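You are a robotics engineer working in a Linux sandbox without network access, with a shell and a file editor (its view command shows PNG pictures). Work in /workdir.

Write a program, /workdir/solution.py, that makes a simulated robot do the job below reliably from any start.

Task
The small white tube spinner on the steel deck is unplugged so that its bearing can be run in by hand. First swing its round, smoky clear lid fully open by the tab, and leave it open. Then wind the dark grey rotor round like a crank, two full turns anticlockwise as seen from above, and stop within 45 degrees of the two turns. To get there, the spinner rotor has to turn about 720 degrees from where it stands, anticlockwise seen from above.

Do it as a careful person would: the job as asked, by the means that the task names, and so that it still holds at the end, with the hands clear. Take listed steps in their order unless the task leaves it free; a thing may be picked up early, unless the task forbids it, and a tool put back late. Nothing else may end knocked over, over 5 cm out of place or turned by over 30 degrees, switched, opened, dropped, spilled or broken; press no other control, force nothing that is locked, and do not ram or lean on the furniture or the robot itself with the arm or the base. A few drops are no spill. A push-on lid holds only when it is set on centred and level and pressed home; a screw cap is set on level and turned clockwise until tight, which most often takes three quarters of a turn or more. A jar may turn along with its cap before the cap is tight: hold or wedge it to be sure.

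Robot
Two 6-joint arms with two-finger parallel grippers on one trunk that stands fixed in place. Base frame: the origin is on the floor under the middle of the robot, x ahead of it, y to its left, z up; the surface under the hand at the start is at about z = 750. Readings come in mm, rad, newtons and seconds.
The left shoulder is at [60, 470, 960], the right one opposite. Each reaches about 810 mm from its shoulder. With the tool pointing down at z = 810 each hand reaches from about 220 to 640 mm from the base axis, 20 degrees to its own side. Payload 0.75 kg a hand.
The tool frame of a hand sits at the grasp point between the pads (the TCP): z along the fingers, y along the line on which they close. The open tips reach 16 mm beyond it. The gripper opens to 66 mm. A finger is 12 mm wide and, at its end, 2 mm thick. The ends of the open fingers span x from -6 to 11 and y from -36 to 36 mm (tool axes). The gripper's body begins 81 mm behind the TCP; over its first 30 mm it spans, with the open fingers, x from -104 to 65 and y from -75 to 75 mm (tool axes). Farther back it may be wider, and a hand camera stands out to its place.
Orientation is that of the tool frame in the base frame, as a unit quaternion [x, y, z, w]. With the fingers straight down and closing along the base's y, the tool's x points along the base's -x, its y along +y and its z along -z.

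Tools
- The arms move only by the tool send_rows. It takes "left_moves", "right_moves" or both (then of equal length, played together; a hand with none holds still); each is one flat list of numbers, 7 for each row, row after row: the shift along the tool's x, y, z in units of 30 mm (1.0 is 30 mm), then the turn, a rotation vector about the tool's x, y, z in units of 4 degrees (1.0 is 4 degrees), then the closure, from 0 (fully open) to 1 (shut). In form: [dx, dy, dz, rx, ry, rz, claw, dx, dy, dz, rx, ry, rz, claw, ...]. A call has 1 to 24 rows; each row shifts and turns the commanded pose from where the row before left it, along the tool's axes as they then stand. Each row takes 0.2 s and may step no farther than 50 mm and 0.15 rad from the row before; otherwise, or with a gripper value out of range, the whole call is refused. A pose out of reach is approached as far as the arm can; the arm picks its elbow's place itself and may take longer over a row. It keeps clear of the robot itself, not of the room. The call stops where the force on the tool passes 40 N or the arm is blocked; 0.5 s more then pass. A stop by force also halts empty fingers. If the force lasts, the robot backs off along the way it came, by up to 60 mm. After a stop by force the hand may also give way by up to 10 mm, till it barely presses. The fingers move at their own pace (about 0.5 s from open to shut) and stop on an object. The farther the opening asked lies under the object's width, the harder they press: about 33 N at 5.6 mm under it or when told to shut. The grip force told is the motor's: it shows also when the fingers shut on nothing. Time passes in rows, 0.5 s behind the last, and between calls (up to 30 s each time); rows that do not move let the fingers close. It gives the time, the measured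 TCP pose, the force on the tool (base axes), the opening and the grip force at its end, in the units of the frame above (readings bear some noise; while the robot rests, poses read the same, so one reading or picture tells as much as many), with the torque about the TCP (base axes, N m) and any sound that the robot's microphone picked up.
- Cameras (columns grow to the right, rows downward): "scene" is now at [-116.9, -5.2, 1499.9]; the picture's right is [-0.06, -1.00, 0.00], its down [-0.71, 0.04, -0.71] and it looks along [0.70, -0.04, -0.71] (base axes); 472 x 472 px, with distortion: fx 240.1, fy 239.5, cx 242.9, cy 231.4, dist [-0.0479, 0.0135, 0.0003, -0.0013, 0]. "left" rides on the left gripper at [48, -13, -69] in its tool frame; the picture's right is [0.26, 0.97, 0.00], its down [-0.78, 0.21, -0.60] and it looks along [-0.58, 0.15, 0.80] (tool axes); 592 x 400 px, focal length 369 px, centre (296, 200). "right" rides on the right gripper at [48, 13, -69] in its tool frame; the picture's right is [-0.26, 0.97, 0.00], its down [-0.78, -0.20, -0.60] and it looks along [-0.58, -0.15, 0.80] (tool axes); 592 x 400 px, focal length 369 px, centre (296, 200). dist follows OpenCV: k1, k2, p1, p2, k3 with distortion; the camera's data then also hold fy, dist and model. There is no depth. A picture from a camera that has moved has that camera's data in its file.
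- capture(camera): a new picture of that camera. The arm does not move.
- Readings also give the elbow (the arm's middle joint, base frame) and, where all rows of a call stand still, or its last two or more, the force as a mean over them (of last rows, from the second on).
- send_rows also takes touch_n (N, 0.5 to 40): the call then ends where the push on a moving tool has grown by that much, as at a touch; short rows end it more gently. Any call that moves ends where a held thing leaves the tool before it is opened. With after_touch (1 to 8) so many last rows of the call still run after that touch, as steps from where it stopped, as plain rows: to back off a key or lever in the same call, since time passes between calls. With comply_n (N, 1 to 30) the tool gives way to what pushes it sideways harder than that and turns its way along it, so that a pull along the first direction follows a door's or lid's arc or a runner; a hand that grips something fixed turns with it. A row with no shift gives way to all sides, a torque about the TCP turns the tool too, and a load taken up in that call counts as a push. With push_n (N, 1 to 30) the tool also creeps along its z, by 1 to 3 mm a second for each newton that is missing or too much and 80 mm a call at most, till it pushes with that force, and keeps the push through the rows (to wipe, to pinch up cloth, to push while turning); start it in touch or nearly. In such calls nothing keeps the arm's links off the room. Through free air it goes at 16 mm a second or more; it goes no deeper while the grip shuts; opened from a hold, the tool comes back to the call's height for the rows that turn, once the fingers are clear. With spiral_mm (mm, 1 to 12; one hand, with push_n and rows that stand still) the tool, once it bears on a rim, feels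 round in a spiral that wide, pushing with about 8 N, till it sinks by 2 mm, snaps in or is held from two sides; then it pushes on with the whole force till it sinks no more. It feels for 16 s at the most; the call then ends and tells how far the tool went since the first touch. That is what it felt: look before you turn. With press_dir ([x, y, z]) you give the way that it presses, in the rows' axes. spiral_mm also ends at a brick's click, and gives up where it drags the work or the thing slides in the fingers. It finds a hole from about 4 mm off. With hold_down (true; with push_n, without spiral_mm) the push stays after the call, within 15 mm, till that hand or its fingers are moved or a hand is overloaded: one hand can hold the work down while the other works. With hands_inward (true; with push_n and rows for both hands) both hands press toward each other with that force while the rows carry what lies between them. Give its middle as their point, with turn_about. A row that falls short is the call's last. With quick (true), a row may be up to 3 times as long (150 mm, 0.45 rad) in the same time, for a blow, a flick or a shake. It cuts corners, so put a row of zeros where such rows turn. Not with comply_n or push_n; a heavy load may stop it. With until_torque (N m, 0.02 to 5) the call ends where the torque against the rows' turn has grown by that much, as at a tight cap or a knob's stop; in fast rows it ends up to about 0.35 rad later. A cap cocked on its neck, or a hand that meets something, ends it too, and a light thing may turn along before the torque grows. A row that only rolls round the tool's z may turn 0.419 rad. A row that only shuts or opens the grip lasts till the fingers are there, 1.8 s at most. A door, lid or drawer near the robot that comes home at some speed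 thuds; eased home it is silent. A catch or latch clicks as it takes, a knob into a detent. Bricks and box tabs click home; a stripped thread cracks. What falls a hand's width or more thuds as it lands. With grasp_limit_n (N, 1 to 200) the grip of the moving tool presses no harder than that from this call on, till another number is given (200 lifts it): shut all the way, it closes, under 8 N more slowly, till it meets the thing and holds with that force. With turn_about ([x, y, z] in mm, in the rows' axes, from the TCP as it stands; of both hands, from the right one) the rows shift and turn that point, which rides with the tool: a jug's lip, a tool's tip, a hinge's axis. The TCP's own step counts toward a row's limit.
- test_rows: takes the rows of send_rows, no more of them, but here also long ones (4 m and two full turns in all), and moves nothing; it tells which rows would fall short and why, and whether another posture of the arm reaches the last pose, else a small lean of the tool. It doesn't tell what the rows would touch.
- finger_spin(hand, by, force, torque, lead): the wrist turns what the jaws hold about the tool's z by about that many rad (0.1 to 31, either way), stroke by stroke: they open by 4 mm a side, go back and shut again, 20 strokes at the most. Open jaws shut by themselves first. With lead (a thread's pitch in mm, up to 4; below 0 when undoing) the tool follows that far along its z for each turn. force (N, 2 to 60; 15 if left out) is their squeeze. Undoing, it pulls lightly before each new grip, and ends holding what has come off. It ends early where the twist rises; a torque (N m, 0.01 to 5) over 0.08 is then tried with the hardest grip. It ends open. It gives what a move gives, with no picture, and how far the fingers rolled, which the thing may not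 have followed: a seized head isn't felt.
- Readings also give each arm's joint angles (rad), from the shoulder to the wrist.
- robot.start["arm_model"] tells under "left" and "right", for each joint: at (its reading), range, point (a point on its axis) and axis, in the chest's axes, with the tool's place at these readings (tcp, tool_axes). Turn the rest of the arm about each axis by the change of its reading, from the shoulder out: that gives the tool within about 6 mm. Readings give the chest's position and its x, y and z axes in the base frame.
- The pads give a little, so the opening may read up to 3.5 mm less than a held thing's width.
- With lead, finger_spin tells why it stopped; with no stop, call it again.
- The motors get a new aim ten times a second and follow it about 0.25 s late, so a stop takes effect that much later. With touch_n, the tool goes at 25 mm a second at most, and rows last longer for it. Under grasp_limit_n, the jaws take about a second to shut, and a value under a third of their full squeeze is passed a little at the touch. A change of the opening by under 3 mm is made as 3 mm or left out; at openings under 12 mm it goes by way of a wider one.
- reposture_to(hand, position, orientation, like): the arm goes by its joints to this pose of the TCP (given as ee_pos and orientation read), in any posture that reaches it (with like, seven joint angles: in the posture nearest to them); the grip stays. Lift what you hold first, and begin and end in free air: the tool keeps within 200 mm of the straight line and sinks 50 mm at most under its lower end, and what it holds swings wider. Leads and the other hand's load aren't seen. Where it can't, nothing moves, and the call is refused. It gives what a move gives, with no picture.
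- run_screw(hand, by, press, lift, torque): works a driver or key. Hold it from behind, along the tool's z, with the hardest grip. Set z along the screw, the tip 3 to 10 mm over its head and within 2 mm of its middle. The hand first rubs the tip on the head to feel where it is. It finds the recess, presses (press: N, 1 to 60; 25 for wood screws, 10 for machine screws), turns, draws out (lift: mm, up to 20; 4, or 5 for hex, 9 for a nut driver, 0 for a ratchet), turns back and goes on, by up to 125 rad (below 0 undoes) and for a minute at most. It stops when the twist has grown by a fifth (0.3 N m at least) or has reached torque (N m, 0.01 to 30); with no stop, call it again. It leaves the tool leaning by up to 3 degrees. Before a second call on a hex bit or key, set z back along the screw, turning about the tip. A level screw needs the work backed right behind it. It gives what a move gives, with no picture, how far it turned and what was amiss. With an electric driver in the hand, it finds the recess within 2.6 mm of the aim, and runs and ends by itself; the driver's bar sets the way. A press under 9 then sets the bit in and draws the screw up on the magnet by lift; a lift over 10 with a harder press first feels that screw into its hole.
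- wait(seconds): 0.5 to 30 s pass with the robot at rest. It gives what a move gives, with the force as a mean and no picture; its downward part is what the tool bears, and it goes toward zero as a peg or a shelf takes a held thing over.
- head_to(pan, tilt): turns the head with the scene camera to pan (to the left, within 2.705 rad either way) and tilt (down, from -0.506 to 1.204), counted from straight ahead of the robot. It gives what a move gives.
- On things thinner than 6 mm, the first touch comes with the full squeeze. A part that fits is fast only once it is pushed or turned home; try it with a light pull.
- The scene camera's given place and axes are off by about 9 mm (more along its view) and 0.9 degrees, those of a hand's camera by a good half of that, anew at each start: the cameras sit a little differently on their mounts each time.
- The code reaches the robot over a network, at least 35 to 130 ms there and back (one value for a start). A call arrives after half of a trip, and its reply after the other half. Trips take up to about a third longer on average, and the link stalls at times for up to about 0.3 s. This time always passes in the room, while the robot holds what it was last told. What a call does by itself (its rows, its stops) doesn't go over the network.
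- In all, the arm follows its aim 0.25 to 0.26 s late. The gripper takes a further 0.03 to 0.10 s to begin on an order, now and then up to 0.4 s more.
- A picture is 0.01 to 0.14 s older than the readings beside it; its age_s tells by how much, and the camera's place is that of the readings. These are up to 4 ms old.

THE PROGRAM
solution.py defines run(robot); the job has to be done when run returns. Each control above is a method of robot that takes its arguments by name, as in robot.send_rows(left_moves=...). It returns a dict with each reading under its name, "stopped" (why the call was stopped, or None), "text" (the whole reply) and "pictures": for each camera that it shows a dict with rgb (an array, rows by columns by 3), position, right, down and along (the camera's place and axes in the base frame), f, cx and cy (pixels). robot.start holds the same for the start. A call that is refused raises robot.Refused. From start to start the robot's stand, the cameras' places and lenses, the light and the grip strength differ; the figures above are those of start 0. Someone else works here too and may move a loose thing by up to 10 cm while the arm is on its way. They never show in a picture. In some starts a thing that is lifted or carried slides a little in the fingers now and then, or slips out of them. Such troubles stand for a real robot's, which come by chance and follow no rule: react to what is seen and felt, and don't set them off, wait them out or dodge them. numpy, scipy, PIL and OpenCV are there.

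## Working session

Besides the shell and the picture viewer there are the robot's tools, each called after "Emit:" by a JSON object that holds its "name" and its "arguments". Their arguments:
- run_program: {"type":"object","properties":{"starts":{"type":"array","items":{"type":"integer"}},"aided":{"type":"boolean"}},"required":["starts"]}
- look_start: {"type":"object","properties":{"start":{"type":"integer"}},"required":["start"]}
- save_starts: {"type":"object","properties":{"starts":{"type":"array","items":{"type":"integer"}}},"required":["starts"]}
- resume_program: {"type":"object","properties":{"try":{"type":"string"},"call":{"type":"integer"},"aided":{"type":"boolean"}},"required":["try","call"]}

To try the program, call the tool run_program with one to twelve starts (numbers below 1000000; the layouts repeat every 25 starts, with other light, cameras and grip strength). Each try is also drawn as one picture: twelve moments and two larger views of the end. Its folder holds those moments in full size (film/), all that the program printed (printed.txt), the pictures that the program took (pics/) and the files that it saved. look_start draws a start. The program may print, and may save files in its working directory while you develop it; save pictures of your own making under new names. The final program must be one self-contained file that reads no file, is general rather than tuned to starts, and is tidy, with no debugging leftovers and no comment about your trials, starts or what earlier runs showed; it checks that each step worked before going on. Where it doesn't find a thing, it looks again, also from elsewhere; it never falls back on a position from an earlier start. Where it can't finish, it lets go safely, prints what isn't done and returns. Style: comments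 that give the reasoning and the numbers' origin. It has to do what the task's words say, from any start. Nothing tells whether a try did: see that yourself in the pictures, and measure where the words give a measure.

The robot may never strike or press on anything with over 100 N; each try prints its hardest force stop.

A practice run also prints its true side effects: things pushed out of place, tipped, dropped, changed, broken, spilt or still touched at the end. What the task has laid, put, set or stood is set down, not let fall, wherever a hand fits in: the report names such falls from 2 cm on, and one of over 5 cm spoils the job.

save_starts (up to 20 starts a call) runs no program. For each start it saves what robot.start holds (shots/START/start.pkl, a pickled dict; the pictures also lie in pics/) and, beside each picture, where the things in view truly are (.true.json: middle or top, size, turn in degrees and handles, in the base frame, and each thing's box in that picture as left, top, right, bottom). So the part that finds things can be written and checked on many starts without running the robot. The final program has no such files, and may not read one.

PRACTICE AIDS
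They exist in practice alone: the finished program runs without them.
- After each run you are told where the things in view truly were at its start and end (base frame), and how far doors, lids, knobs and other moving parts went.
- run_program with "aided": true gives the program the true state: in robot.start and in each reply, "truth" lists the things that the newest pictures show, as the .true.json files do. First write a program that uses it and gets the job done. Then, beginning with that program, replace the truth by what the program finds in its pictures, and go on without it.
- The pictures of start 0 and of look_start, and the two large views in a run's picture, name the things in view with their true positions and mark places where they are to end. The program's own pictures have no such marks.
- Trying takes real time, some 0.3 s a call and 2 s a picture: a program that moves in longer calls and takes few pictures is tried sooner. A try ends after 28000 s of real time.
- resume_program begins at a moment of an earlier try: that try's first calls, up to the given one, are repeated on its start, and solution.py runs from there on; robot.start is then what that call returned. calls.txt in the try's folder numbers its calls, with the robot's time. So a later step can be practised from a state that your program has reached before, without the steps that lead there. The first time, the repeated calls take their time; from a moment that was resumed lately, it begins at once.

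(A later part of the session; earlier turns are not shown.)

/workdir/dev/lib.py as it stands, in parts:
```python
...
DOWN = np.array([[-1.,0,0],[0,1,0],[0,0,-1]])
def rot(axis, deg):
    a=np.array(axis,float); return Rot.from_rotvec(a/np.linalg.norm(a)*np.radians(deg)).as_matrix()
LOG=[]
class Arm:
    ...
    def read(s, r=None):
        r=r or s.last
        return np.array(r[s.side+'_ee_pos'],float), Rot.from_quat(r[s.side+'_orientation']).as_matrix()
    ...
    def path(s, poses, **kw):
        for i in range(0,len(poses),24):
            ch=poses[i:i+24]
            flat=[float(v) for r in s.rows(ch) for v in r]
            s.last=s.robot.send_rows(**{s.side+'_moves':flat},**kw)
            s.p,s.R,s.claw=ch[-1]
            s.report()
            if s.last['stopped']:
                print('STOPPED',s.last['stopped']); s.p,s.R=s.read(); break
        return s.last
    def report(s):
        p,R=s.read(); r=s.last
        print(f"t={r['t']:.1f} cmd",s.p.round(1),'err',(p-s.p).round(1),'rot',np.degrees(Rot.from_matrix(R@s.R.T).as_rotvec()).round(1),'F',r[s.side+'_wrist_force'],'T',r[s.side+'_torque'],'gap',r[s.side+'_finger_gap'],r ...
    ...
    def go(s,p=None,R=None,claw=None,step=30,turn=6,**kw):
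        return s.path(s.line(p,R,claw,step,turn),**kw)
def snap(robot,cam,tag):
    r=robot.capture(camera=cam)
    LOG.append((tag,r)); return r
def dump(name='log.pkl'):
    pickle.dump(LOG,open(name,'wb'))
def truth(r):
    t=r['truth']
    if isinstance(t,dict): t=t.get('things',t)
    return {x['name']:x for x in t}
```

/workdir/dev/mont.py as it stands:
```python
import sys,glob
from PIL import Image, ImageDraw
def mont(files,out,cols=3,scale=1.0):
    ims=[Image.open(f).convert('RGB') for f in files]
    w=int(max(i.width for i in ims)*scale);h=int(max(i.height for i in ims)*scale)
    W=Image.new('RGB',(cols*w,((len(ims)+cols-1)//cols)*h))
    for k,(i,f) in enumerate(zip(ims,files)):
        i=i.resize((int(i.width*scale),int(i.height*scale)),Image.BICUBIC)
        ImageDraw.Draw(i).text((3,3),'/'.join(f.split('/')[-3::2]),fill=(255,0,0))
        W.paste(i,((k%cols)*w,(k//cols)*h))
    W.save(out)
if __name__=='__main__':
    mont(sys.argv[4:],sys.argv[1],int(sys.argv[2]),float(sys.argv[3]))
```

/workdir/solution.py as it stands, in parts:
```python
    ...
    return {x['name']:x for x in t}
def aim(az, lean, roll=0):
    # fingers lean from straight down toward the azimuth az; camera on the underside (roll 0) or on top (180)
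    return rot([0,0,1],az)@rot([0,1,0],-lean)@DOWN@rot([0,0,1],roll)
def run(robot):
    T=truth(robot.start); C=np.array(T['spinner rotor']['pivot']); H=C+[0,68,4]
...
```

View /workdir/z.png

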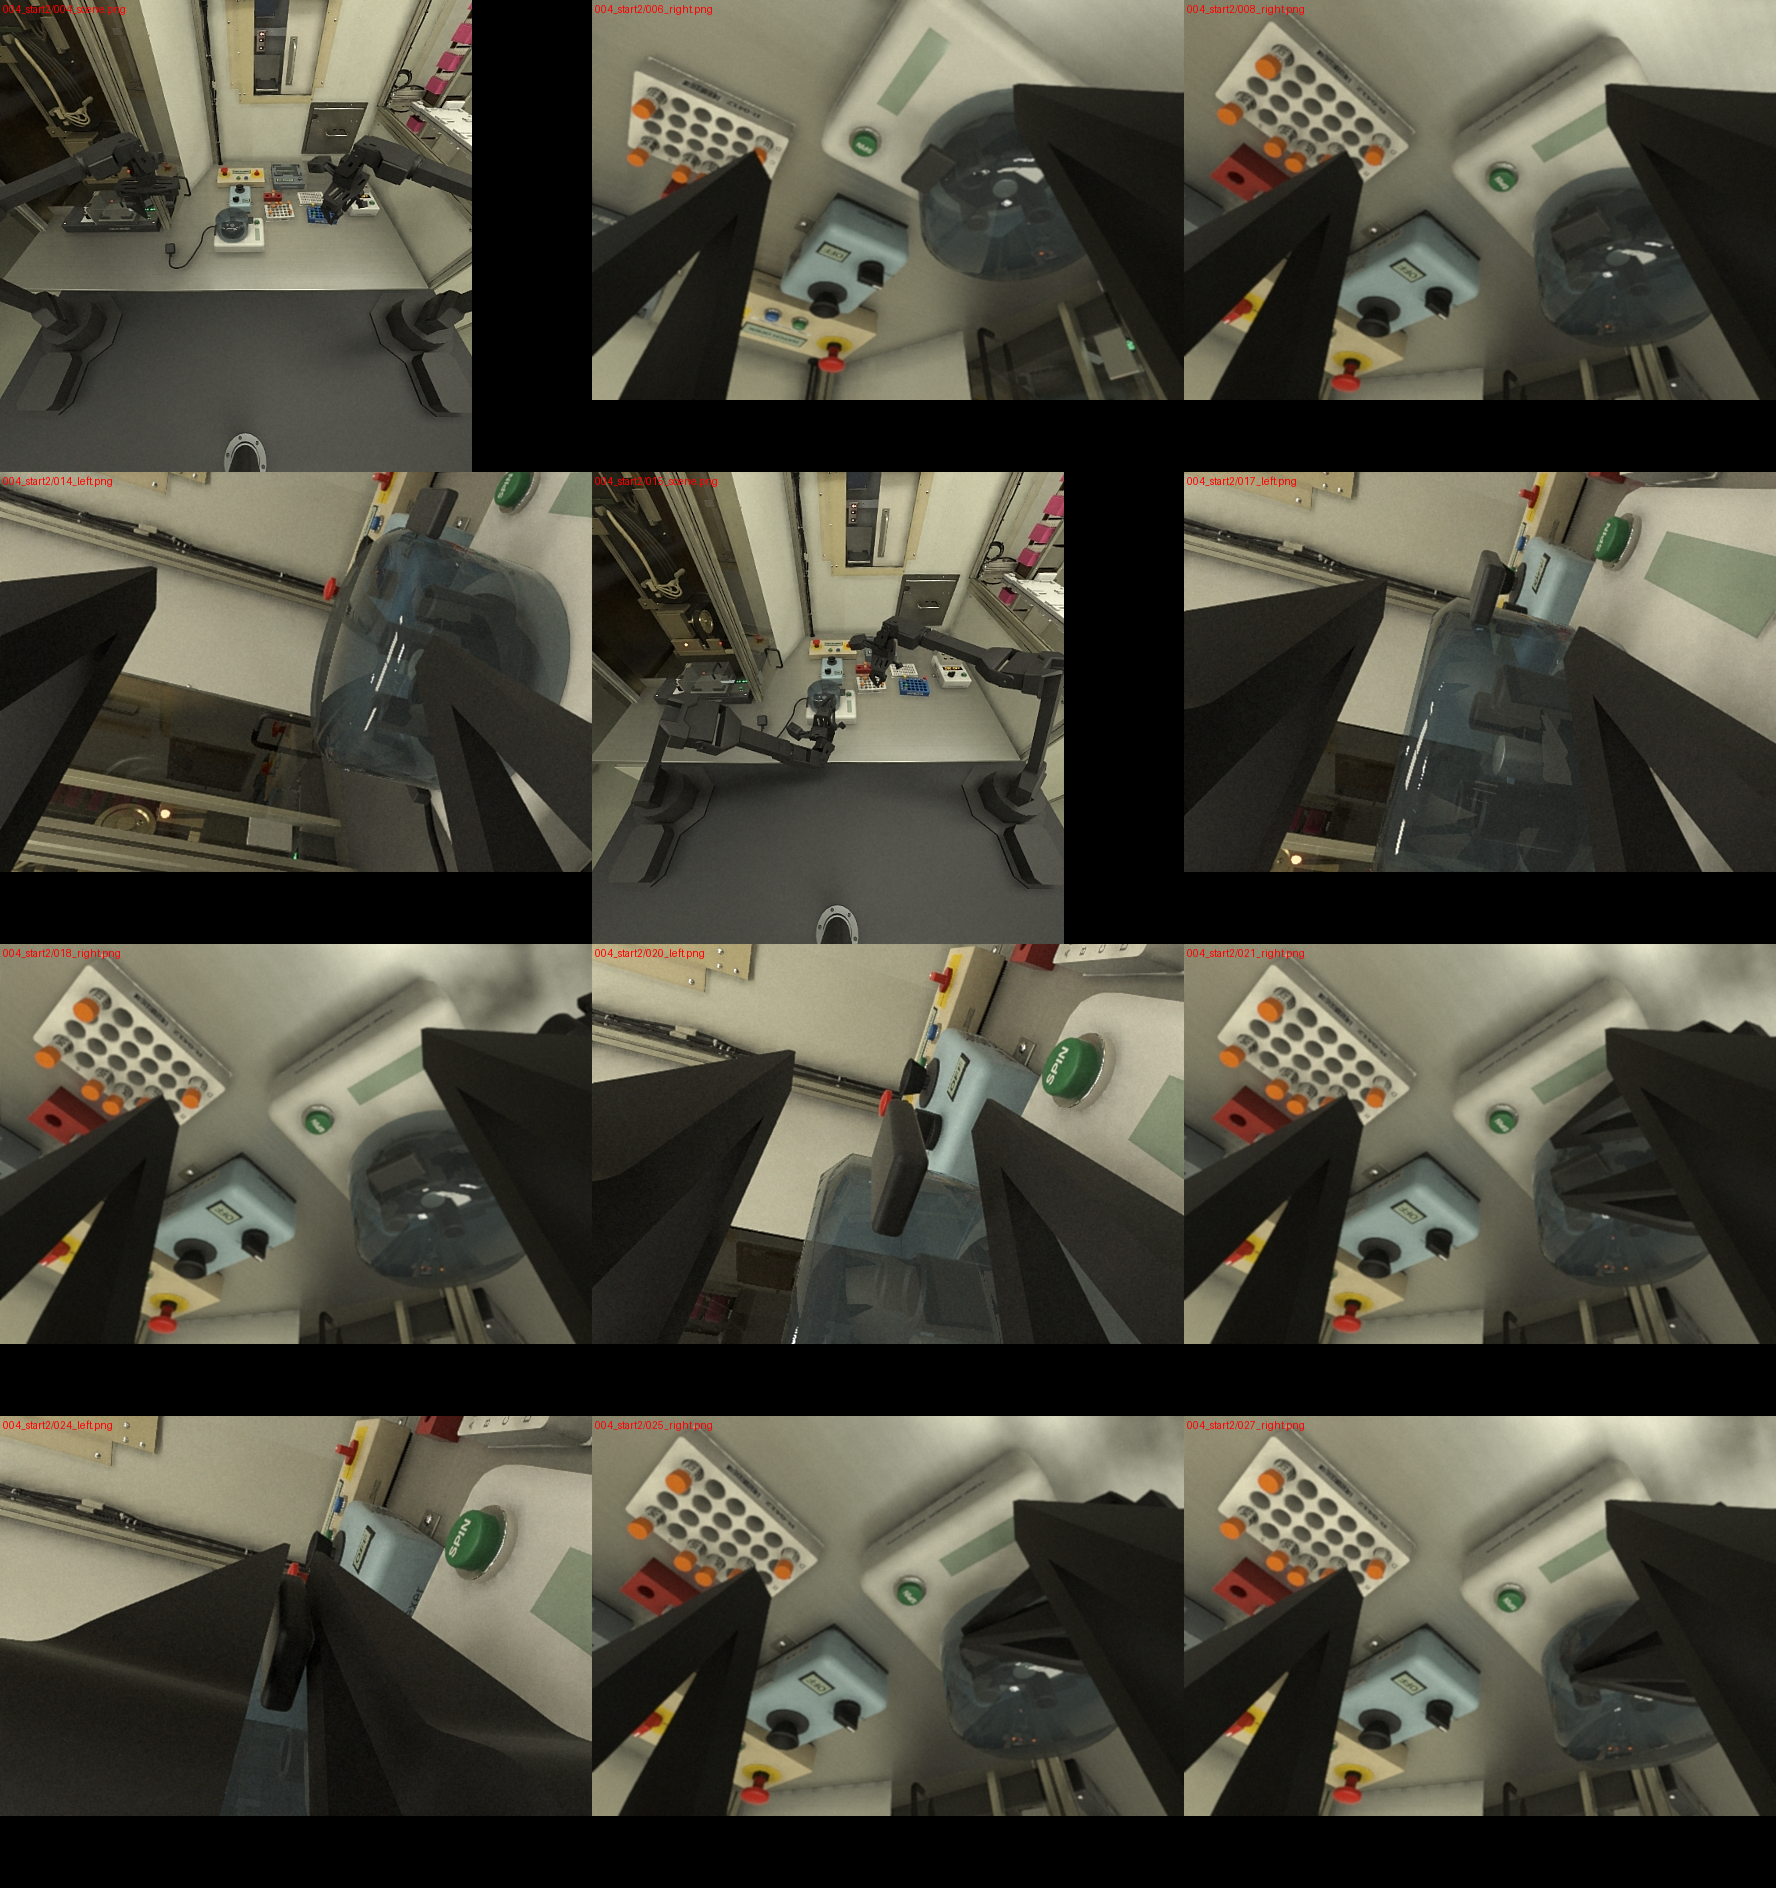

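View /workdir/z2.png

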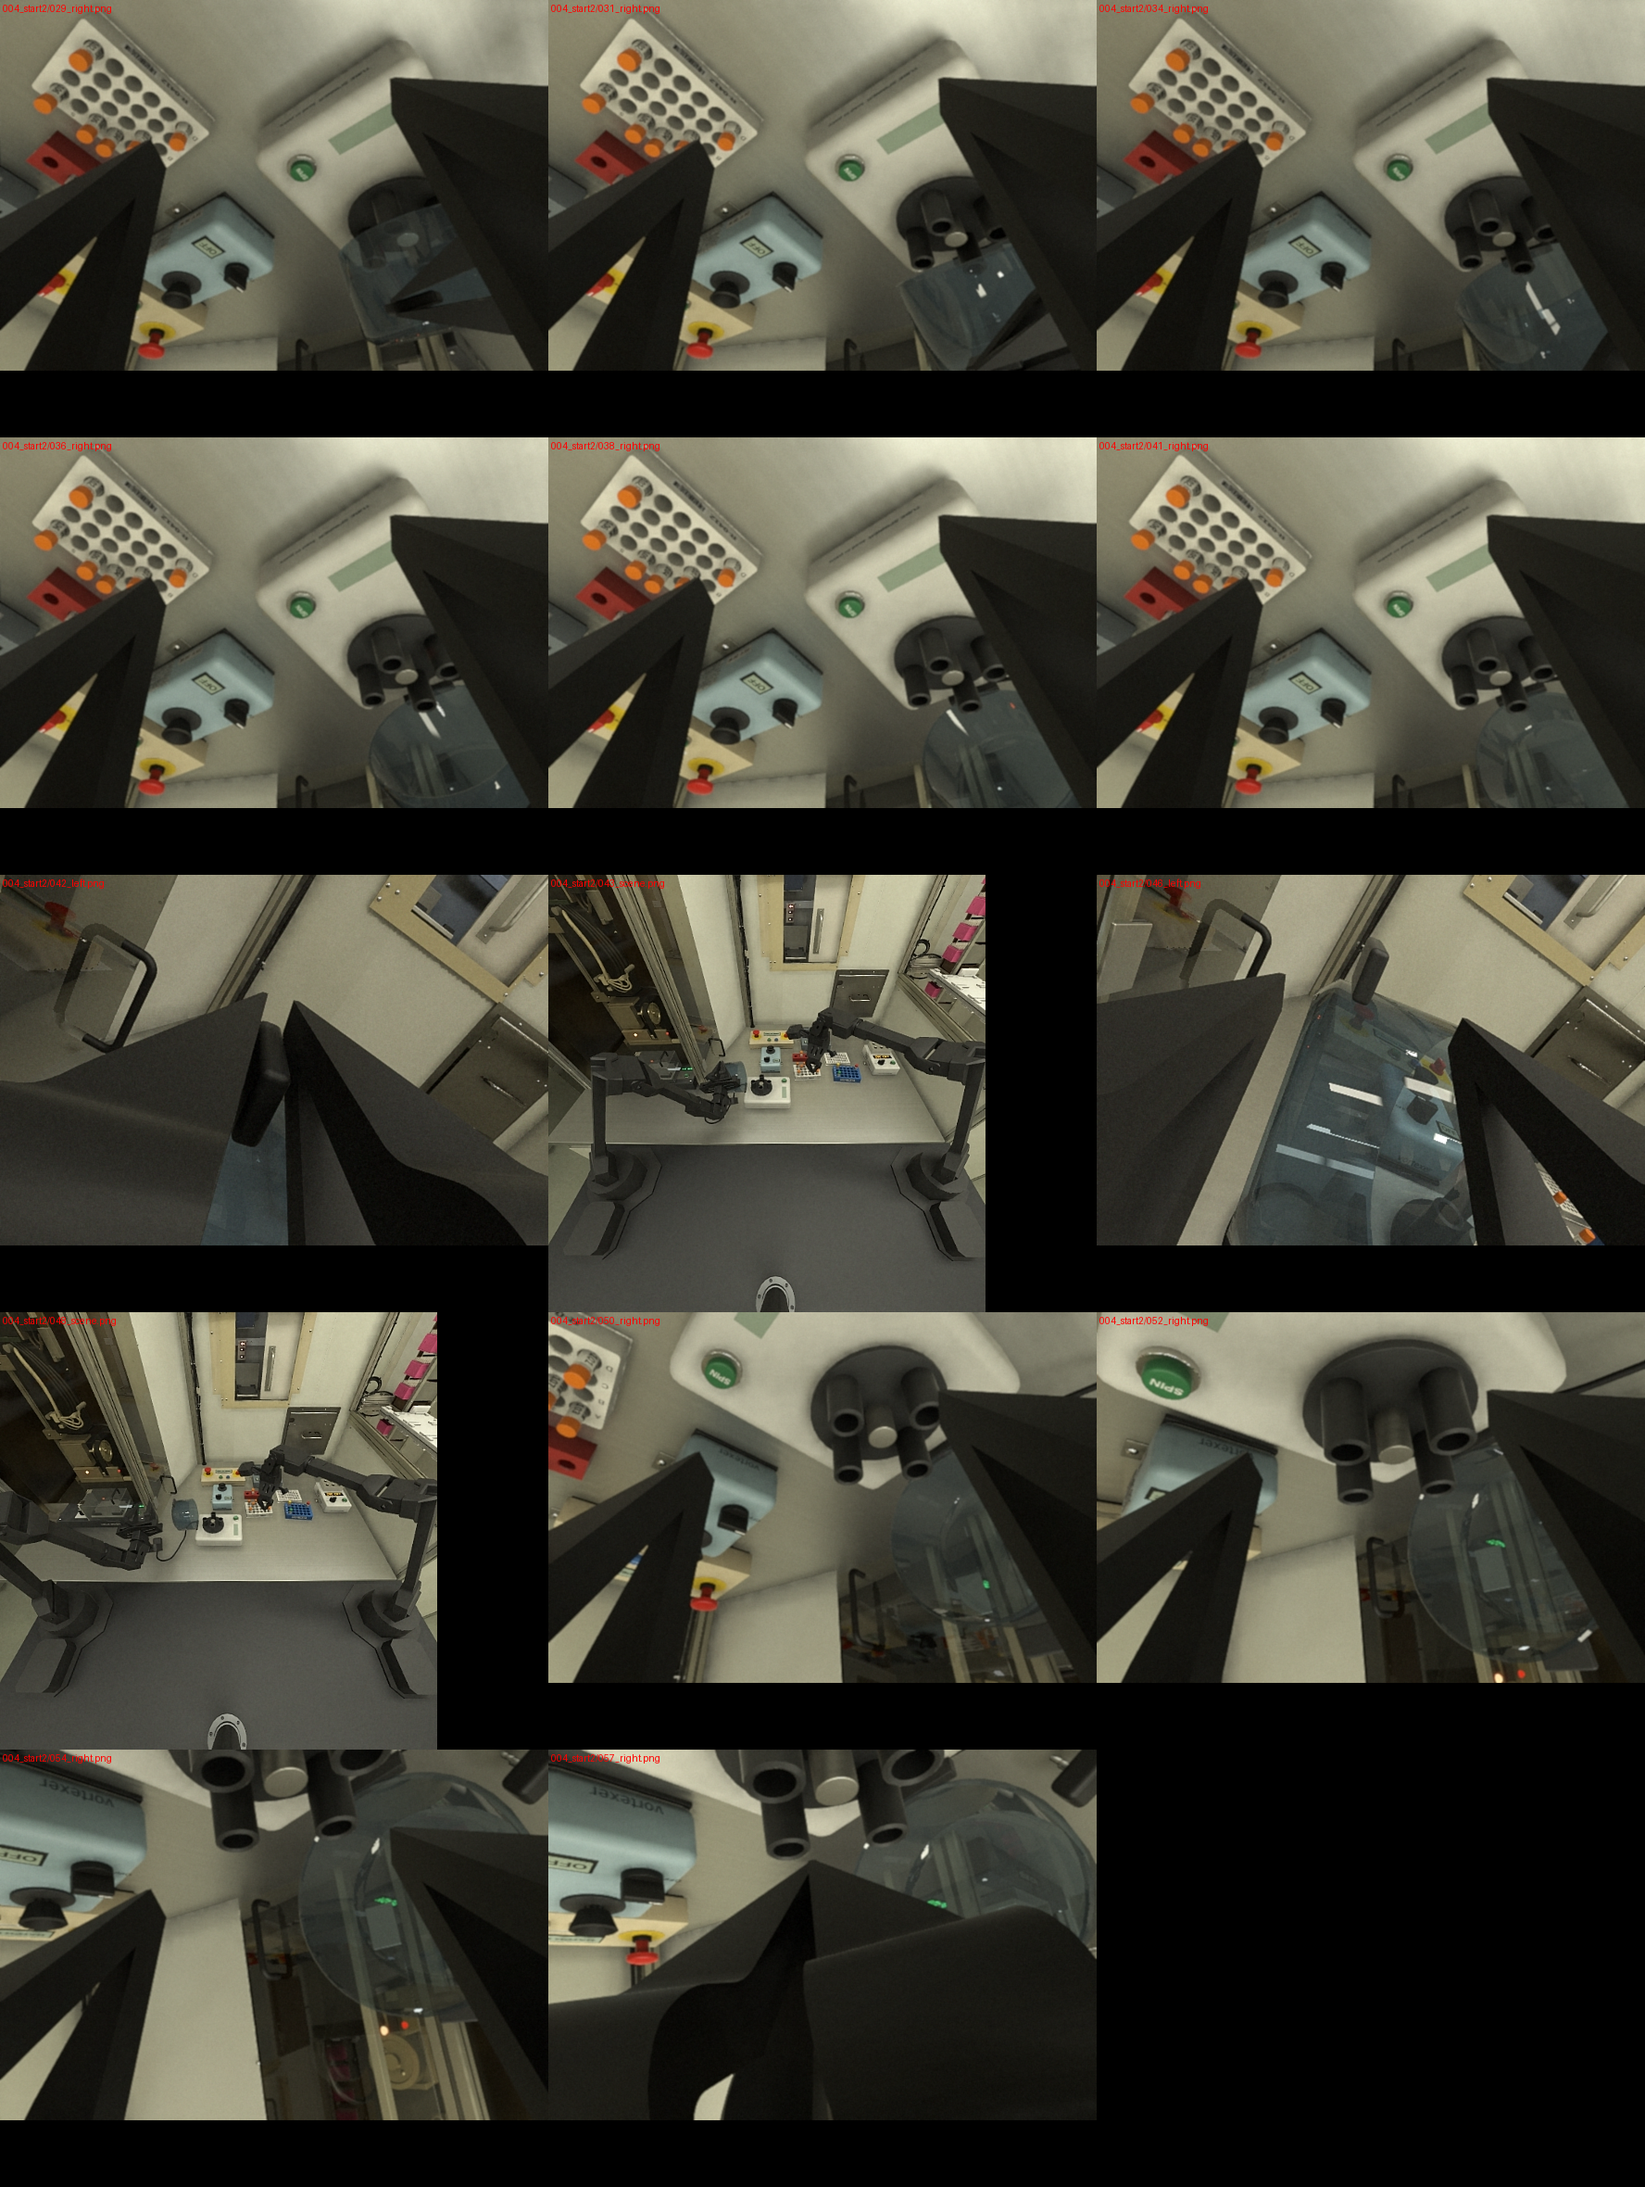

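```bash
cd /workdir; python3 - <<'EOF'
import pickle
for s in range(25):
    d=pickle.load(open(f'shots/{s}/start.pkl','rb'))
    print(s,[(c,p['f'],p['cx'],p['cy'],p.get('model'),p['rgb'].shape[:2]) for c,p in d['pictures'].items()])
EOF
python3 - <<'EOF'
import re
s=open('/workdir/dev/lib.py').read()
s=s.replace("            s.report()\n","            s.report(); MOVES.append((s.side,ch,{k:v for k,v in s.last.items() if k!='pictures'}))\n").replace("LOG=[]","LOG=[];MOVES=[]").replace("pickle.dump(LOG,open(name,'wb'))","pickle.dump((LOG,MOVES),open(name,'wb'))")
s+='''
def aim(az, lean, roll=0):
    return rot([0,0,1],az)@rot([0,1,0],-lean)@DOWN@rot([0,0,1],roll)
'''
open('/workdir/dev/lib.py','w').write(s)
EOF
cat > dev/e3.py <<'EOF'
def run(robot):
    T=truth(robot.start); C=np.array(T['spinner rotor']['pivot']); H=C+[0,68,4]
    a=Arm(robot,'right'); l=Arm(robot,'left')
    a.go([300,-260,1060],aim(45,0))
    l.go([300,240,1070],DOWN)
    robot.head_to(pan=0,tilt=0.87)
    snap(robot,'scene','s0')
    # friction data: circles in free air
    az=np.degrees(np.arctan2(C[1]+470,C[0]-60))
    Rc=aim(az,48,90); c0=C+[0,-20,130]
    a.go(c0+[38,0,0],Rc,claw=1)
    for k in range(1,25):
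        a.path([(c0+38*np.array([np.cos(t),np.sin(t),0]),Rc,1) for t in np.radians(30*k-np.array([20,10,0]))])
    for k in range(3):
        r=robot.wait(seconds=1.0); a.last=r; a.report()
    a.path([(a.p,a.R,1)]*5)
    for k in range(8): a.go(a.p+[0,0,4])
    for k in range(12): a.go(a.p+[0,0,-4])
    # finger shape seen from the left camera
    a.go([400,-60,1000],aim(60,60,90))
    l.go([350,70,1090],aim(-60,0,0)); snap(robot,'left','f1')
    a.go(R=aim(60,60,180)); snap(robot,'left','f2')
    a.go(R=aim(60,60,90))
    a.go([330,-220,1050],aim(45,0),claw=0)
    l.go([300,240,1070],DOWN)
    a.go(C+[-110,-130,190],aim(30,0)); snap(robot,'right','a')
    l.go(R=rot([0,0,1],-90)@DOWN); l.go(R=rot([0,0,1],-179)@DOWN)
    R0=rot([0,0,1],-10)@np.array([[0,-1,0],[0,0,-1],[1,0,0]],float).T
    p0=C+[-4,-76,60]
    a.go(C+[-30,-230,200],aim(60,0)); snap(robot,'right','b')
    l.go(C+[-120,-50,150],rot([0,0,1],-25)@rot([0,1,0],30)@rot([0,0,1],10)@R0); snap(robot,'left','l0')
    l.go(p0-100*R0[:,2]+[0,0,30],R0); snap(robot,'left','l1')
    l.go(p0-45*R0[:,2],R0); snap(robot,'left','l2')
    l.go(claw=0.3); l.go(p0,step=10); snap(robot,'left','l3')
    l.go(claw=1)
    for s in range(0,110,10):
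        l.path([(H+rot([-1,0,0],s+k)@(p0-H),rot([-1,0,0],s+k)@R0,1) for k in (3.3,6.6,10)])
        if s%30==10:
            r=snap(robot,'right',f'sw{s+10}'); print('lid',truth(r)['spinner lid']['now'],truth(r)['tube spinner'])
        if l.last['stopped']: break
    l.go(claw=0.3)
    l.go(l.p-60*l.R[:,2],step=15)
    l.go(l.p+[-40,0,80])
    l.go(C+[-110,90,190],aim(-35,0,180)); snap(robot,'left','o0')
    l.go(C+[-110,90,190],aim(-35,55,180)); snap(robot,'left','o1')
    l.go(C+[-70,60,150],aim(-35,55,180)); snap(robot,'left','o2')
    l.go(C+[-110,90,190],aim(-35,55,180))
    a.go(C+[-40,-80,140],aim(az,48,90)); snap(robot,'right','c')
    a.go(C+[-20,-40,90],aim(az,48,90)); snap(robot,'right','d')
    a.go(C+[-40,-80,140],aim(az,48,179)); snap(robot,'right','e')
    a.go(C+[0,0,110],aim(az,48,179)); snap(robot,'right','f'); snap(robot,'left','o3')
    a.go(claw=1); snap(robot,'right','g'); snap(robot,'scene','s3')
    dump()
EOF
cat dev/lib.py dev/e3.py > solution.py
```

```text
0 [('scene', 240.1, 242.9, 231.4, 'radial', (472, 472)), ('right', 368.8, 296.0, 200.0, None, (400, 592)), ('left', 368.8, 296.0, 200.0, None, (400, 592))]
1 [('scene', 238.9, 242.9, 231.4, 'radial', (472, 472)), ('right', 368.8, 296.0, 200.0, None, (400, 592)), ('left', 368.8, 296.0, 200.0, None, (400, 592))]
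2 [('scene', 220.5, 242.9, 231.4, 'radial', (472, 472)), ('right', 368.8, 296.0, 200.0, None, (400, 592)), ('left', 368.8, 296.0, 200.0, None, (400, 592))]
3 [('scene', 198.1, 242.9, 231.4, 'radial', (472, 472)), ('right', 368.8, 296.0, 200.0, None, (400, 592)), ('left', 368.8, 296.0, 200.0, None, (400, 592))]
4 [('scene', 191.4, 242.9, 231.4, 'radial', (472, 472)), ('right', 368.8, 296.0, 200.0, None, (400, 592)), ('left', 368.8, 296.0, 200.0, None, (400, 592))]
5 [('scene', 251.0, 242.9, 231.4, 'radial', (472, 472)), ('right', 368.8, 296.0, 200.0, None, (400, 592)), ('left', 368.8, 296.0, 200.0, None, (400, 592))]
6 [('scene', 203.5, 242.9, 231.4, 'radial', (472, 472)), ('right', 368.8, 296.0, 200.0, None, (400, 592)), ('left', 368.8, 296.0, 200.0, None, (400, 592))]
7 [('scene', 201.3, 242.9, 231.4, 'radial', (472, 472)), ('right', 368.8, 296.0, 200.0, None, (400, 592)), ('left', 368.8, 296.0, 200.0, None, (400, 592))]
8 [('scene', 245.4, 242.9, 231.4, 'radial', (472, 472)), ('right', 368.8, 296.0, 200.0, None, (400, 592)), ('left', 368.8, 296.0, 200.0, None, (400, 592))]
9 [('scene', 260.5, 242.9, 231.4, 'radial', (472, 472)), ('right', 368.8, 296.0, 200.0, None, (400, 592)), ('left', 368.8, 296.0, 200.0, None, (400, 592))]
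10 [('scene', 204.4, 242.9, 231.4, 'radial', (472, 472)), ('right', 368.8, 296.0, 200.0, None, (400, 592)), ('left', 368.8, 296.0, 200.0, None, (400, 592))]
11 [('scene', 238.8, 242.9, 231.4, 'radial', (472, 472)), ('right', 368.8, 296.0, 200.0, None, (400, 592)), ('left', 368.8, 296.0, 200.0, None, (400, 592))]
12 [('scene', 210.9, 242.9, 231.4, 'radial', (472, 472)), ('right', 368.8, 296.0, 200.0, None, (400, 592)), ('left', 368.8, 296.0, 200.0, None, (400, 592))]
13 [('scene', 218.3, 242.9, 231.4, 'radial', (472, 472)), ('right', 368.8, 296.0, 200.0, None, (400, 592)), ('left', 368.8, 296.0, 200.0, None, (400, 592))]
14 [('scene', 253.7, 242.9, 231.4, 'radial', (472, 472)), ('right', 368.8, 296.0, 200.0, None, (400, 592)), ('left', 368.8, 296.0, 200.0, None, (400, 592))]
15 [('scene', 228.7, 242.9, 231.4, 'radial', (472, 472)), ('right', 368.8, 296.0, 200.0, None, (400, 592)), ('left', 368.8, 296.0, 200.0, None, (400, 592))]
16 [('scene', 244.6, 242.9, 231.4, 'radial', (472, 472)), ('right', 368.8, 296.0, 200.0, None, (400, 592)), ('left', 368.8, 296.0, 200.0, None, (400, 592))]
17 [('scene', 245.9, 242.9, 231.4, 'radial', (472, 472)), ('right', 368.8, 296.0, 200.0, None, (400, 592)), ('left', 368.8, 296.0, 200.0, None, (400, 592))]
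18 [('scene', 227.1, 242.9, 231.4, 'radial', (472, 472)), ('right', 368.8, 296.0, 200.0, None, (400, 592)), ('left', 368.8, 296.0, 200.0, None, (400, 592))]
19 [('scene', 231.2, 242.9, 231.4, 'radial', (472, 472)), ('right', 368.8, 296.0, 200.0, None, (400, 592)), ('left', 368.8, 296.0, 200.0, None, (400, 592))]
20 [('scene', 241.5, 242.9, 231.4, 'radial', (472, 472)), ('right', 368.8, 296.0, 200.0, None, (400, 592)), ('left', 368.8, 296.0, 200.0, None, (400, 592))]
21 [('scene', 209.4, 242.9, 231.4, 'radial', (472, 472)), ('right', 368.8, 296.0, 200.0, None, (400, 592)), ('left', 368.8, 296.0, 200.0, None, (400, 592))]
22 [('scene', 261.7, 242.9, 231.4, 'radial', (472, 472)), ('right', 368.8, 296.0, 200.0, None, (400, 592)), ('left', 368.8, 296.0, 200.0, None, (400, 592))]
23 [('scene', 206.2, 242.9, 231.4, 'radial', (472, 472)), ('right', 368.8, 296.0, 200.0, None, (400, 592)), ('left', 368.8, 296.0, 200.0, None, (400, 592))]
24 [('scene', 216.7, 242.9, 231.4, 'radial', (472, 472)), ('right', 368.8, 296.0, 200.0, None, (400, 592)), ('left', 368.8, 296.0, 200.0, None, (400, 592))]
```

Emit:
{"name": "run_program", "arguments": {"starts": [1], "aided": true}}

```text
start 1: the program ran to its end; ended at 136 s after 114 calls; force stops 0; side effects: none; picture: runs/005_start1/film.png
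truly, at the start (base frame, mm): spinner lid middle [450.0, 97.0, 861.0], turned to -0.0 degrees (shut 0.0, open 105.0); spinner rotor middle [450.0, 100.0, 825.0], turned to 0.0 degrees (shut 0.0, open 360.0); spin button middle [490.0, 2.0, 819.0], slid to -0.0 (shut 0.0, open 3.0); tube spinner middle [450.0, 75.0, 781.0], turned -90.0 degrees; tube cap middle [566.0, -62.0, 797.0], turned -112.0 degrees; tube spinner cord middle [400.0, 260.0, 764.0]; tube spinner plug middle [390.0, 350.0, 769.0], turned -84.0 degrees; tube cap middle [570.0, -151.0, 797.0], turned -75.0 degrees; sample tube middle [566.0, -62.0, 775.0], turned -112.0 degrees; tube cap middle [603.0, -78.0, 797.0], turned -90.0 degrees; sample tube middle [570.0, -151.0, 775.0], turned -75.0 degrees; tube cap middle [620.0, -59.0, 797.0], turned -88.0 degrees; sample tube middle [603.0, -78.0, 775.0], turned -90.0 degrees; tube cap middle [621.0, -95.0, 797.0], turned -101.0 degrees; tube cap middle [557.0, -253.0, 797.0], turned -120.0 degrees; tube cap middle [622.0, -113.0, 797.0], turned -64.0 degrees
truly, at the end (base frame, mm): spinner lid middle [460.0, 220.0, 881.0], turned to 96.1 degrees (shut 0.0, open 105.0); spinner rotor middle [454.0, 100.0, 825.0], turned to -0.2 degrees (shut 0.0, open 360.0); tube spinner middle [453.0, 75.0, 781.0], turned -93.0 degrees; vortexer mode dial middle [632.0, 92.0, 817.0], turned to 0.0 degrees (shut 0.0, open 90.0); tube spinner cord middle [406.0, 257.0, 763.0]; vortexer cup middle [705.0, 75.0, 824.0], slid to -0.0 (shut 0.0, open 3.0); tube spinner plug middle [390.0, 350.0, 769.0], turned -81.0 degrees; tube rack middle [595.0, -105.0, 763.0], turned -87.0 degrees; emergency stop knob middle [855.0, 158.0, 819.0], slid to 0.0 (shut 0.0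, open 6.0); cell main switch middle [855.0, -12.0, 801.0], turned to 90.0 degrees (shut 0.0, open 90.0); tube rack middle [580.0, -300.0, 763.0], turned -95.0 degrees
truly, parts that move: spinner lid turns from 0 (shut) to 105 (open) degrees: -0 at the start, -0 to 102.4 on the way, 96.1 at the end; spinner rotor turns from 0 (shut) to 360 (open) degrees: 0 at the start, -0.2 to 0 on the way, -0.2 at the end; spin button slides from 0 (shut) to 3 (open) mm: -0 at the start, -0 to -0 on the way, -0 at the end; mixer start button slides from 0 (shut) to 3 (open) mm: -0 at the start, -0 to -0 on the way, -0 at the end; vortexer mode dial turns from 0 (shut) to 90 (open) degrees: 0 at the start, 0 to 0 on the way, 0 at the end; vortexer cup slides from 0 (shut) to 3 (open) mm: -0 at the start, -0 to -0 on the way, -0 at the end; emergency stop knob slides from 0 (shut) to 6 (open) mm: 0 at the start, 0 to 0 on the way, 0 at the end; cell main switch turns from 0 (shut) to 90 (open) degrees: 90 at the start, 90 to 90 on the way, 90 at the end
cmd [446.  269.9 932.2] err [ 4.6  4.9 22.6] rot [-2.1 -2.5  1.6] F [-7.0, 5.6, 23.1] T [-0.06, 0.52, -0.14] gap 1.1 32.0 q [0.827, 0.485, 0.0, 2.327, -2.246, 1.573, 0.133] []
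lid 102.4 {'name': 'tube spinner', 'centre': [453.0, 76.0, 781.0], 'size': [200.0, 150.0, 62.0], 'yaw': -93.0, 'tilt': 0, 'foot_top_z': [750.0, 812.0]}
t=111.8 cmd [446.  269.9 932.2] err [ 5.5  7.8 22.4] rot [-3.5 -3.   1.6] F [-3.3, 6.7, 19.8] T [-0.44, 0.06, 0.12] gap 46.2 0.0 q [0.82, 0.489, 0.0, 2.327, -2.248, 1.581, 0.162] []
t=113.5 cmd [386.9 266.3 922.4] err [ 3.9 -0.8  5.3] rot [-0.9 -0.3  0. ] F [3.7, -3.1, 6.5] T [0.0, 0.5, -0.11] gap 46.6 0.1 q [1.018, 0.527, 0.0, 2.438, -2.08, 1.655, 0.213] []
t=114.6 cmd [ 346.9  266.3 1002.4] err [ 4.5 -1.4 -5.1] rot [ 0.5 -0.2  0.1] F [4.8, -7.6, -11.0] T [0.0, -0.43, 0.04] gap 46.6 0.0 q [1.159, 0.211, 0.0, 2.534, -1.957, 1.595, -0.026] []
t=119.0 cmd [ 340.  190. 1002.] err [-0.8  0.5  1.2] rot [-0.4 -0.5 -0.2] F [-11.0, 9.9, -5.6] T [-0.17, -0.27, 0.02] gap 46.6 0.0 q [0.787, 0.126, 0.0, 1.604, -0.002, 1.401, -2.967] []
t=121.5 cmd [ 340.  190. 1002.] err [ 3.4 -0.5 -5.6] rot [0.7 0.8 0.9] F [9.2, -10.3, -1.1] T [0.24, 0.01, 0.25] gap 46.6 0.0 q [0.904, -0.251, 0.0, 2.353, -1.121, 0.276, -1.854] []
t=122.8 cmd [380. 160. 962.] err [-2.5  2.2  0.9] rot [-0.  -0.1  0.2] F [-9.0, 7.7, 1.7] T [0.09, -0.27, 0.38] gap 46.6 0.1 q [0.864, -0.045, 0.0, 2.283, -1.759, 0.215, -1.23] []
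t=124.0 cmd [ 340.  190. 1002.] err [ 1.3 -0.6 -4.5] rot [ 0.3  0.2 -0. ] F [9.9, -9.3, -1.8] T [-0.21, 0.01, -0.35] gap 46.6 0.0 q [0.902, -0.26, 0.0, 2.365, -1.169, 0.26, -1.817] []
t=128.1 cmd [410.  20. 952.] err [2.2 0.  7.8] rot [ 0.5 -0.2  0.2] F [3.0, 2.6, 5.5] T [-0.22, 0.19, 0.05] gap 65.9 0.0 q [0.939, 0.422, 0.0, 1.548, 0.087, 0.326, 1.464] []
t=129.3 cmd [430.  60. 902.] err [-1.5 -4.1  2.2] rot [-0.2  0.2  0.1] F [-9.8, -15.8, 1.6] T [-0.3, 0.27, -0.02] gap 65.9 0.0 q [0.956, 0.627, 0.0, 1.393, 0.044, 0.288, 1.517] []
t=132.9 cmd [410.  20. 952.] err [ -0.6   1.9 -15. ] rot [-1.1  0.5  0.4] F [11.4, 15.0, -4.5] T [0.13, -0.16, 0.03] gap 65.9 0.2 q [0.946, 0.461, 0.0, 1.553, 0.07, 0.311, 3.032] []
t=134.4 cmd [450. 100. 922.] err [ 1.7 -6.3  5.1] rot [0.3 0.1 0.6] F [-14.2, -20.5, -0.8] T [0.2, -0.21, -0.01] gap 65.9 0.0 q [0.958, 0.75, 0.0, 1.087, 0.045, 0.464, 3.072] []
t=135.7 cmd [450. 100. 922.] err [ 1.7 -5.   4.9] rot [ 0.1 -0.1  0.8] F [-5.7, -7.8, 2.5] T [-0.2, 0.22, 0.02] gap 0.0 25.4 q [0.958, 0.756, 0.0, 1.075, 0.047, 0.471, 3.061] []
```

```bash
cd /workdir; grep -E '^(t=|lid|STOP|.*reach)' runs/005_start1/printed.txt | sed -n '3,4p;16,45p;60,85p' | sed 's/ T \[[^]]*\]//; s/ q \[.*//; s/  */ /g' | cut -c1-130; ls runs/005_start1/pics/*.png | xargs -n1 basename | tr '\n' ' '; python3 dev/mont.py z.png 3 1 $(ls runs/005_start1/pics/*.png | sed -n '5,16p'); python3 dev/mont.py z2.png 3 1 $(ls runs/005_start1/pics/*.png | sed -n '17,25p')
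```

```text
t=8.2 cmd [488. 80. 942.] err [-4.8 -3.8 3.2] rot [-0.1 0.4 0.2] F [-14.3, -18.6, -0.5] gap 0.0 23.6
t=9.4 cmd [482.9 99. 942. ] err [ 0.1 -2.2 2.9] rot [ 0.3 -0. 0.2] F [-17.6, -24.4, -2.3] gap 0.0 23.6
t=23.2 cmd [482.9 99. 942. ] err [ 1.8 -0.9 3.3] rot [ 0.3 -0. 0.2] F [-18.6, -24.7, -2.1] gap 0.0 23.5
t=24.3 cmd [469. 112.9 942. ] err [ 0.4 -0.3 3.1] rot [0.2 0.1 0.2] F [-14.2, -20.5, -1.9] gap 0.0 22.8
t=25.5 cmd [450. 118. 942.] err [ 1.9 0. -14.5] rot [-1. 0.8 0.1] F [15.8, 22.6, 0.1] gap 0.0 23.1
t=26.6 cmd [431. 112.9 942. ] err [ 1.8 -1.4 -22.4] rot [-1.6 1.1 0.1] F [17.5, 25.0, -0.8] gap 0.0 23.4
t=27.8 cmd [417.1 99. 942. ] err [ 2.1 -1.3 -20.4] rot [-1.5 1. 0.1] F [13.9, 22.7, -1.5] gap 0.0 23.3
t=28.9 cmd [412. 80. 942.] err [ -0.5 0.5 -19.5] rot [-1.2 1. 0. ] F [12.6, 21.6, -2.3] gap 0.0 24.0
t=30.1 cmd [417.1 61. 942. ] err [ -1. 1.1 -19.3] rot [-1.2 1.1 0.2] F [12.8, 20.4, -2.8] gap 0.0 23.4
t=31.2 cmd [431. 47.1 942. ] err [ -1.4 1.3 -17.1] rot [-1.1 1.1 0.2] F [12.6, 20.4, -3.6] gap 0.0 23.3
t=32.4 cmd [450. 42. 942.] err [-4. 1.4 -6. ] rot [-0.2 0.5 0.2] F [-9.8, -10.2, -4.3] gap 0.0 22.8
t=33.5 cmd [469. 47.1 942. ] err [-1.8 0.6 3.3] rot [0.4 0.1 0.2] F [-14.7, -16.2, -1.8] gap 0.0 23.3
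t=34.7 cmd [482.9 61. 942. ] err [-2.3 -0.2 4.5] rot [0.3 0.1 0.3] F [-14.9, -19.0, -2.0] gap 0.0 23.5
t=35.8 cmd [488. 80. 942.] err [ 0. -2.8 3.1] rot [0.3 0.1 0.1] F [-17.2, -20.4, -2.5] gap 0.0 23.8
t=37.4 cmd [488. 80. 942.] err [ 0.1 -2.5 3.4] rot [0.3 0. 0.1] F [-15.8, -19.5, -1.3] gap 0.0 23.3
t=38.9 cmd [488. 80. 942.] err [ 0.1 -2.3 3.5] rot [ 0.4 -0. 0.2] F [-13.7, -16.6, -1.2] gap 0.0 23.7
t=40.5 cmd [488. 80. 942.] err [-0.1 -2.2 3.4] rot [ 0.4 -0. 0.2] F [-10.9, -14.6, -0.3] gap 0.0 23.2
t=42.0 cmd [488. 80. 942.] err [-0.1 -2. 3.4] rot [ 0.4 -0. 0.2] F [-10.6, -12.9, 0.2] gap 0.0 22.9
t=42.8 cmd [488. 80. 946.] err [-0.1 -2.1 1.6] rot [0.2 0.2 0.1] F [-16.3, -20.4, -3.0] gap 0.0 23.4
t=43.5 cmd [488. 80. 950.] err [ 0.2 -1.1 1.5] rot [0.3 0. 0.1] F [-15.6, -21.3, -3.0] gap 0.0 23.2
t=44.3 cmd [488. 80. 954.] err [ 0.3 -0.8 0.7] rot [-0. 0.2 0.2] F [-15.7, -20.2, -3.9] gap 0.0 23.9
t=45.0 cmd [488. 80. 958.] err [-0.4 -0.6 -2.6] rot [-0.1 0.4 0.2] F [-13.2, -17.9, -3.6] gap 0.0 23.8
t=45.8 cmd [488. 80. 962.] err [-0.7 -0.6 -4.1] rot [-0.4 0.5 0.2] F [-11.1, -13.0, -4.3] gap 0.0 23.5
t=46.5 cmd [488. 80. 966.] err [-0.6 -0.4 -5.5] rot [-0.3 0.5 0.3] F [-12.9, -16.1, -4.9] gap 0.0 23.0
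t=47.3 cmd [488. 80. 970.] err [-0.6 -0.1 -6.9] rot [-0.3 0.6 0.2] F [-9.1, -13.1, -4.5] gap 0.0 23.5
t=48.0 cmd [488. 80. 974.] err [-0.7 -0.3 -8.5] rot [-0.5 0.7 0.3] F [-11.1, -15.6, -6.3] gap 0.0 23.2
t=48.8 cmd [488. 80. 970.] err [-0.1 0.3 -3.7] rot [-0.3 0.6 0.2] F [-3.2, -4.6, 0.2] gap 0.0 23.3
t=49.5 cmd [488. 80. 966.] err [0.7 1.2 1.9] rot [0.1 0.2 0.1] F [6.0, 8.3, 3.8] gap 0.0 24.4
t=50.3 cmd [488. 80. 962.] err [0.6 1. 3.2] rot [0.2 0.2 0.1] F [6.7, 9.6, 4.9] gap 0.0 23.2
t=51.0 cmd [488. 80. 958.] err [0.6 0.9 3.5] rot [0.3 0.1 0.1] F [6.5, 8.8, 5.0] gap 0.0 23.4
t=51.8 cmd [488. 80. 954.] err [0.5 0.8 5. ] rot [0.4 0.1 0.2] F [5.4, 7.7, 5.4] gap 0.0 23.5
t=52.5 cmd [488. 80. 950.] err [-0.1 -0.2 3.8] rot [0.2 0.2 0.1] F [5.8, 7.2, 3.9] gap 0.0 23.8
t=84.4 cmd [ 300. 240. 1070.] err [ 1.3 -0.3 -4.5] rot [0.7 0.5 0.7] F [6.9, -4.7, -0.1] gap 65.9 0.0
t=86.0 cmd [ 420. -130. 1012.] err [ 1.7 2.7 -13.2] rot [-0.6 1.1 -0.3] F [19.3, 19.9, 5.5] gap 65.9 0.1
t=90.8 cmd [330. 50. 962.] err [1.5 0. 5.7] rot [-0.7 -0.3 0.5] F [-1.8, -2.8, 5.9] gap 65.9 0.0
t=92.7 cmd [347.5 41.4 902. ] err [2.9 1.7 0.5] rot [0.2 0.5 0.2] F [-1.2, 11.6, 6.6] gap 65.9 0.1
t=93.9 cmd [401.7 31.8 872. ] err [0.3 1.9 2.6] rot [ 0.2 -0. 0.1] F [-5.9, 11.2, 7.6] gap 65.9 0.1
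t=94.9 cmd [401.7 31.8 872. ] err [1.1 0.5 1.8] rot [-0. -0.1 0.1] F [-4.4, 12.0, 7.3] gap 45.9 0.0
t=96.5 cmd [446. 24. 872.] err [-2. 1.1 2.5] rot [-0.1 -0.1 0.3] F [-9.7, 14.4, 8.9] gap 45.9 0.1
t=97.5 cmd [446. 24. 872.] err [-1.9 0.1 1.3] rot [0.4 0. 0.2] F [-10.4, 14.7, 6.7] gap 1.9 32.9
t=98.7 cmd [446. 35.9 896.2] err [ -2.1 -6.4 -10.4] rot [ 1.5 0.1 -0.8] F [8.9, -18.7, -7.8] gap 1.5 33.0
t=99.8 cmd [446. 51.8 917.9] err [-2.1 -7.1 -7.5] rot [ 1.1 0. -0.8] F [7.5, -17.7, -6.6] gap 1.5 33.1
lid 17.8 {'name': 'tube spinner', 'centre': [450.0, 75.0, 781.0], 'size': [200.0, 150.0, 62.0], 'yaw': -90.0, 'tilt': 0, 'foot_top
t=101.0 cmd [446. 71.3 936.5] err [-2.5 -6.8 -4.1] rot [ 0.7 0. -1.2] F [8.3, -17.4, -4.8] gap 1.5 33.0
t=102.2 cmd [446. 93.7 951.5] err [-2.6 -8.6 -2.7] rot [ 0.7 0. -1.2] F [7.1, -15.7, -2.8] gap 1.5 32.8
t=103.3 cmd [446. 118.3 962.3] err [ -2.9 -10.2 0.2] rot [ 0.3 -0.4 -1.3] F [4.6, -14.3, -1.3] gap 1.1 32.5
lid 45.3 {'name': 'tube spinner', 'centre': [450.0, 75.0, 781.0], 'size': [200.0, 150.0, 62.0], 'yaw': -90.0, 'tilt': 0, 'foot_top
t=104.5 cmd [446. 144.5 968.7] err [ -3.2 -11.4 3.5] rot [ 0.5 -0.8 -1.3] F [3.9, -12.5, 1.3] gap 1.1 32.8
t=105.8 cmd [446. 171.4 970.5] err [-3.4 -9.9 7.6] rot [-0.1 -1.1 -1.4] F [-1.0, -8.4, 4.7] gap 1.1 33.2
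t=106.9 cmd [446. 198.1 967.5] err [ -3.7 -12.2 12. ] rot [-0.4 -1.8 -1.2] F [-3.2, -8.5, 7.3] gap 1.1 32.6
lid 71.6 {'name': 'tube spinner', 'centre': [450.0, 75.0, 781.0], 'size': [200.0, 150.0, 62.0], 'yaw': -90.0, 'tilt': 0, 'foot_top
t=108.1 cmd [446. 224. 960.] err [-0.6 -9.2 17.1] rot [-0.9 -2.1 -0.7] F [-5.1, -3.9, 11.4] gap 1.1 32.5
t=109.2 cmd [446. 248.2 948.1] err [ 1. -2.5 20.7] rot [-1.8 -2.4 0.2] F [-7.0, 1.9, 18.9] gap 1.1 32.3
t=110.4 cmd [446. 269.9 932.2] err [ 4.6 4.9 22.6] rot [-2.1 -2.5 1.6] F [-7.0, 5.6, 23.1] gap 1.1 32.0
lid 102.4 {'name': 'tube spinner', 'centre': [453.0, 76.0, 781.0], 'size': [200.0, 150.0, 62.0], 'yaw': -93.0, 'tilt': 0, 'foot_to
t=111.8 cmd [446. 269.9 932.2] err [ 5.5 7.8 22.4] rot [-3.5 -3. 1.6] F [-3.3, 6.7, 19.8] gap 46.2 0.0
t=113.5 cmd [386.9 266.3 922.4] err [ 3.9 -0.8 5.3] rot [-0.9 -0.3 0. ] F [3.7, -3.1, 6.5] gap 46.6 0.1
t=114.6 cmd [ 346.9 266.3 1002.4] err [ 4.5 -1.4 -5.1] rot [ 0.5 -0.2 0.1] F [4.8, -7.6, -11.0] gap 46.6 0.0
000_left.png 000_right.png 000_scene.png 004_scene.png 066_left.png 068_left.png 075_right.png 081_right.png 083_left.png 086_left.png 088_left.png 091_left.png 096_right.png 100_right.png 105_right.png 110_right.png 116_left.png 118_left.png 120_left.png 124_right.png 126_right.png 128_right.png 130_right.png 131_left.png 134_right.png 135_scene.png 
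```

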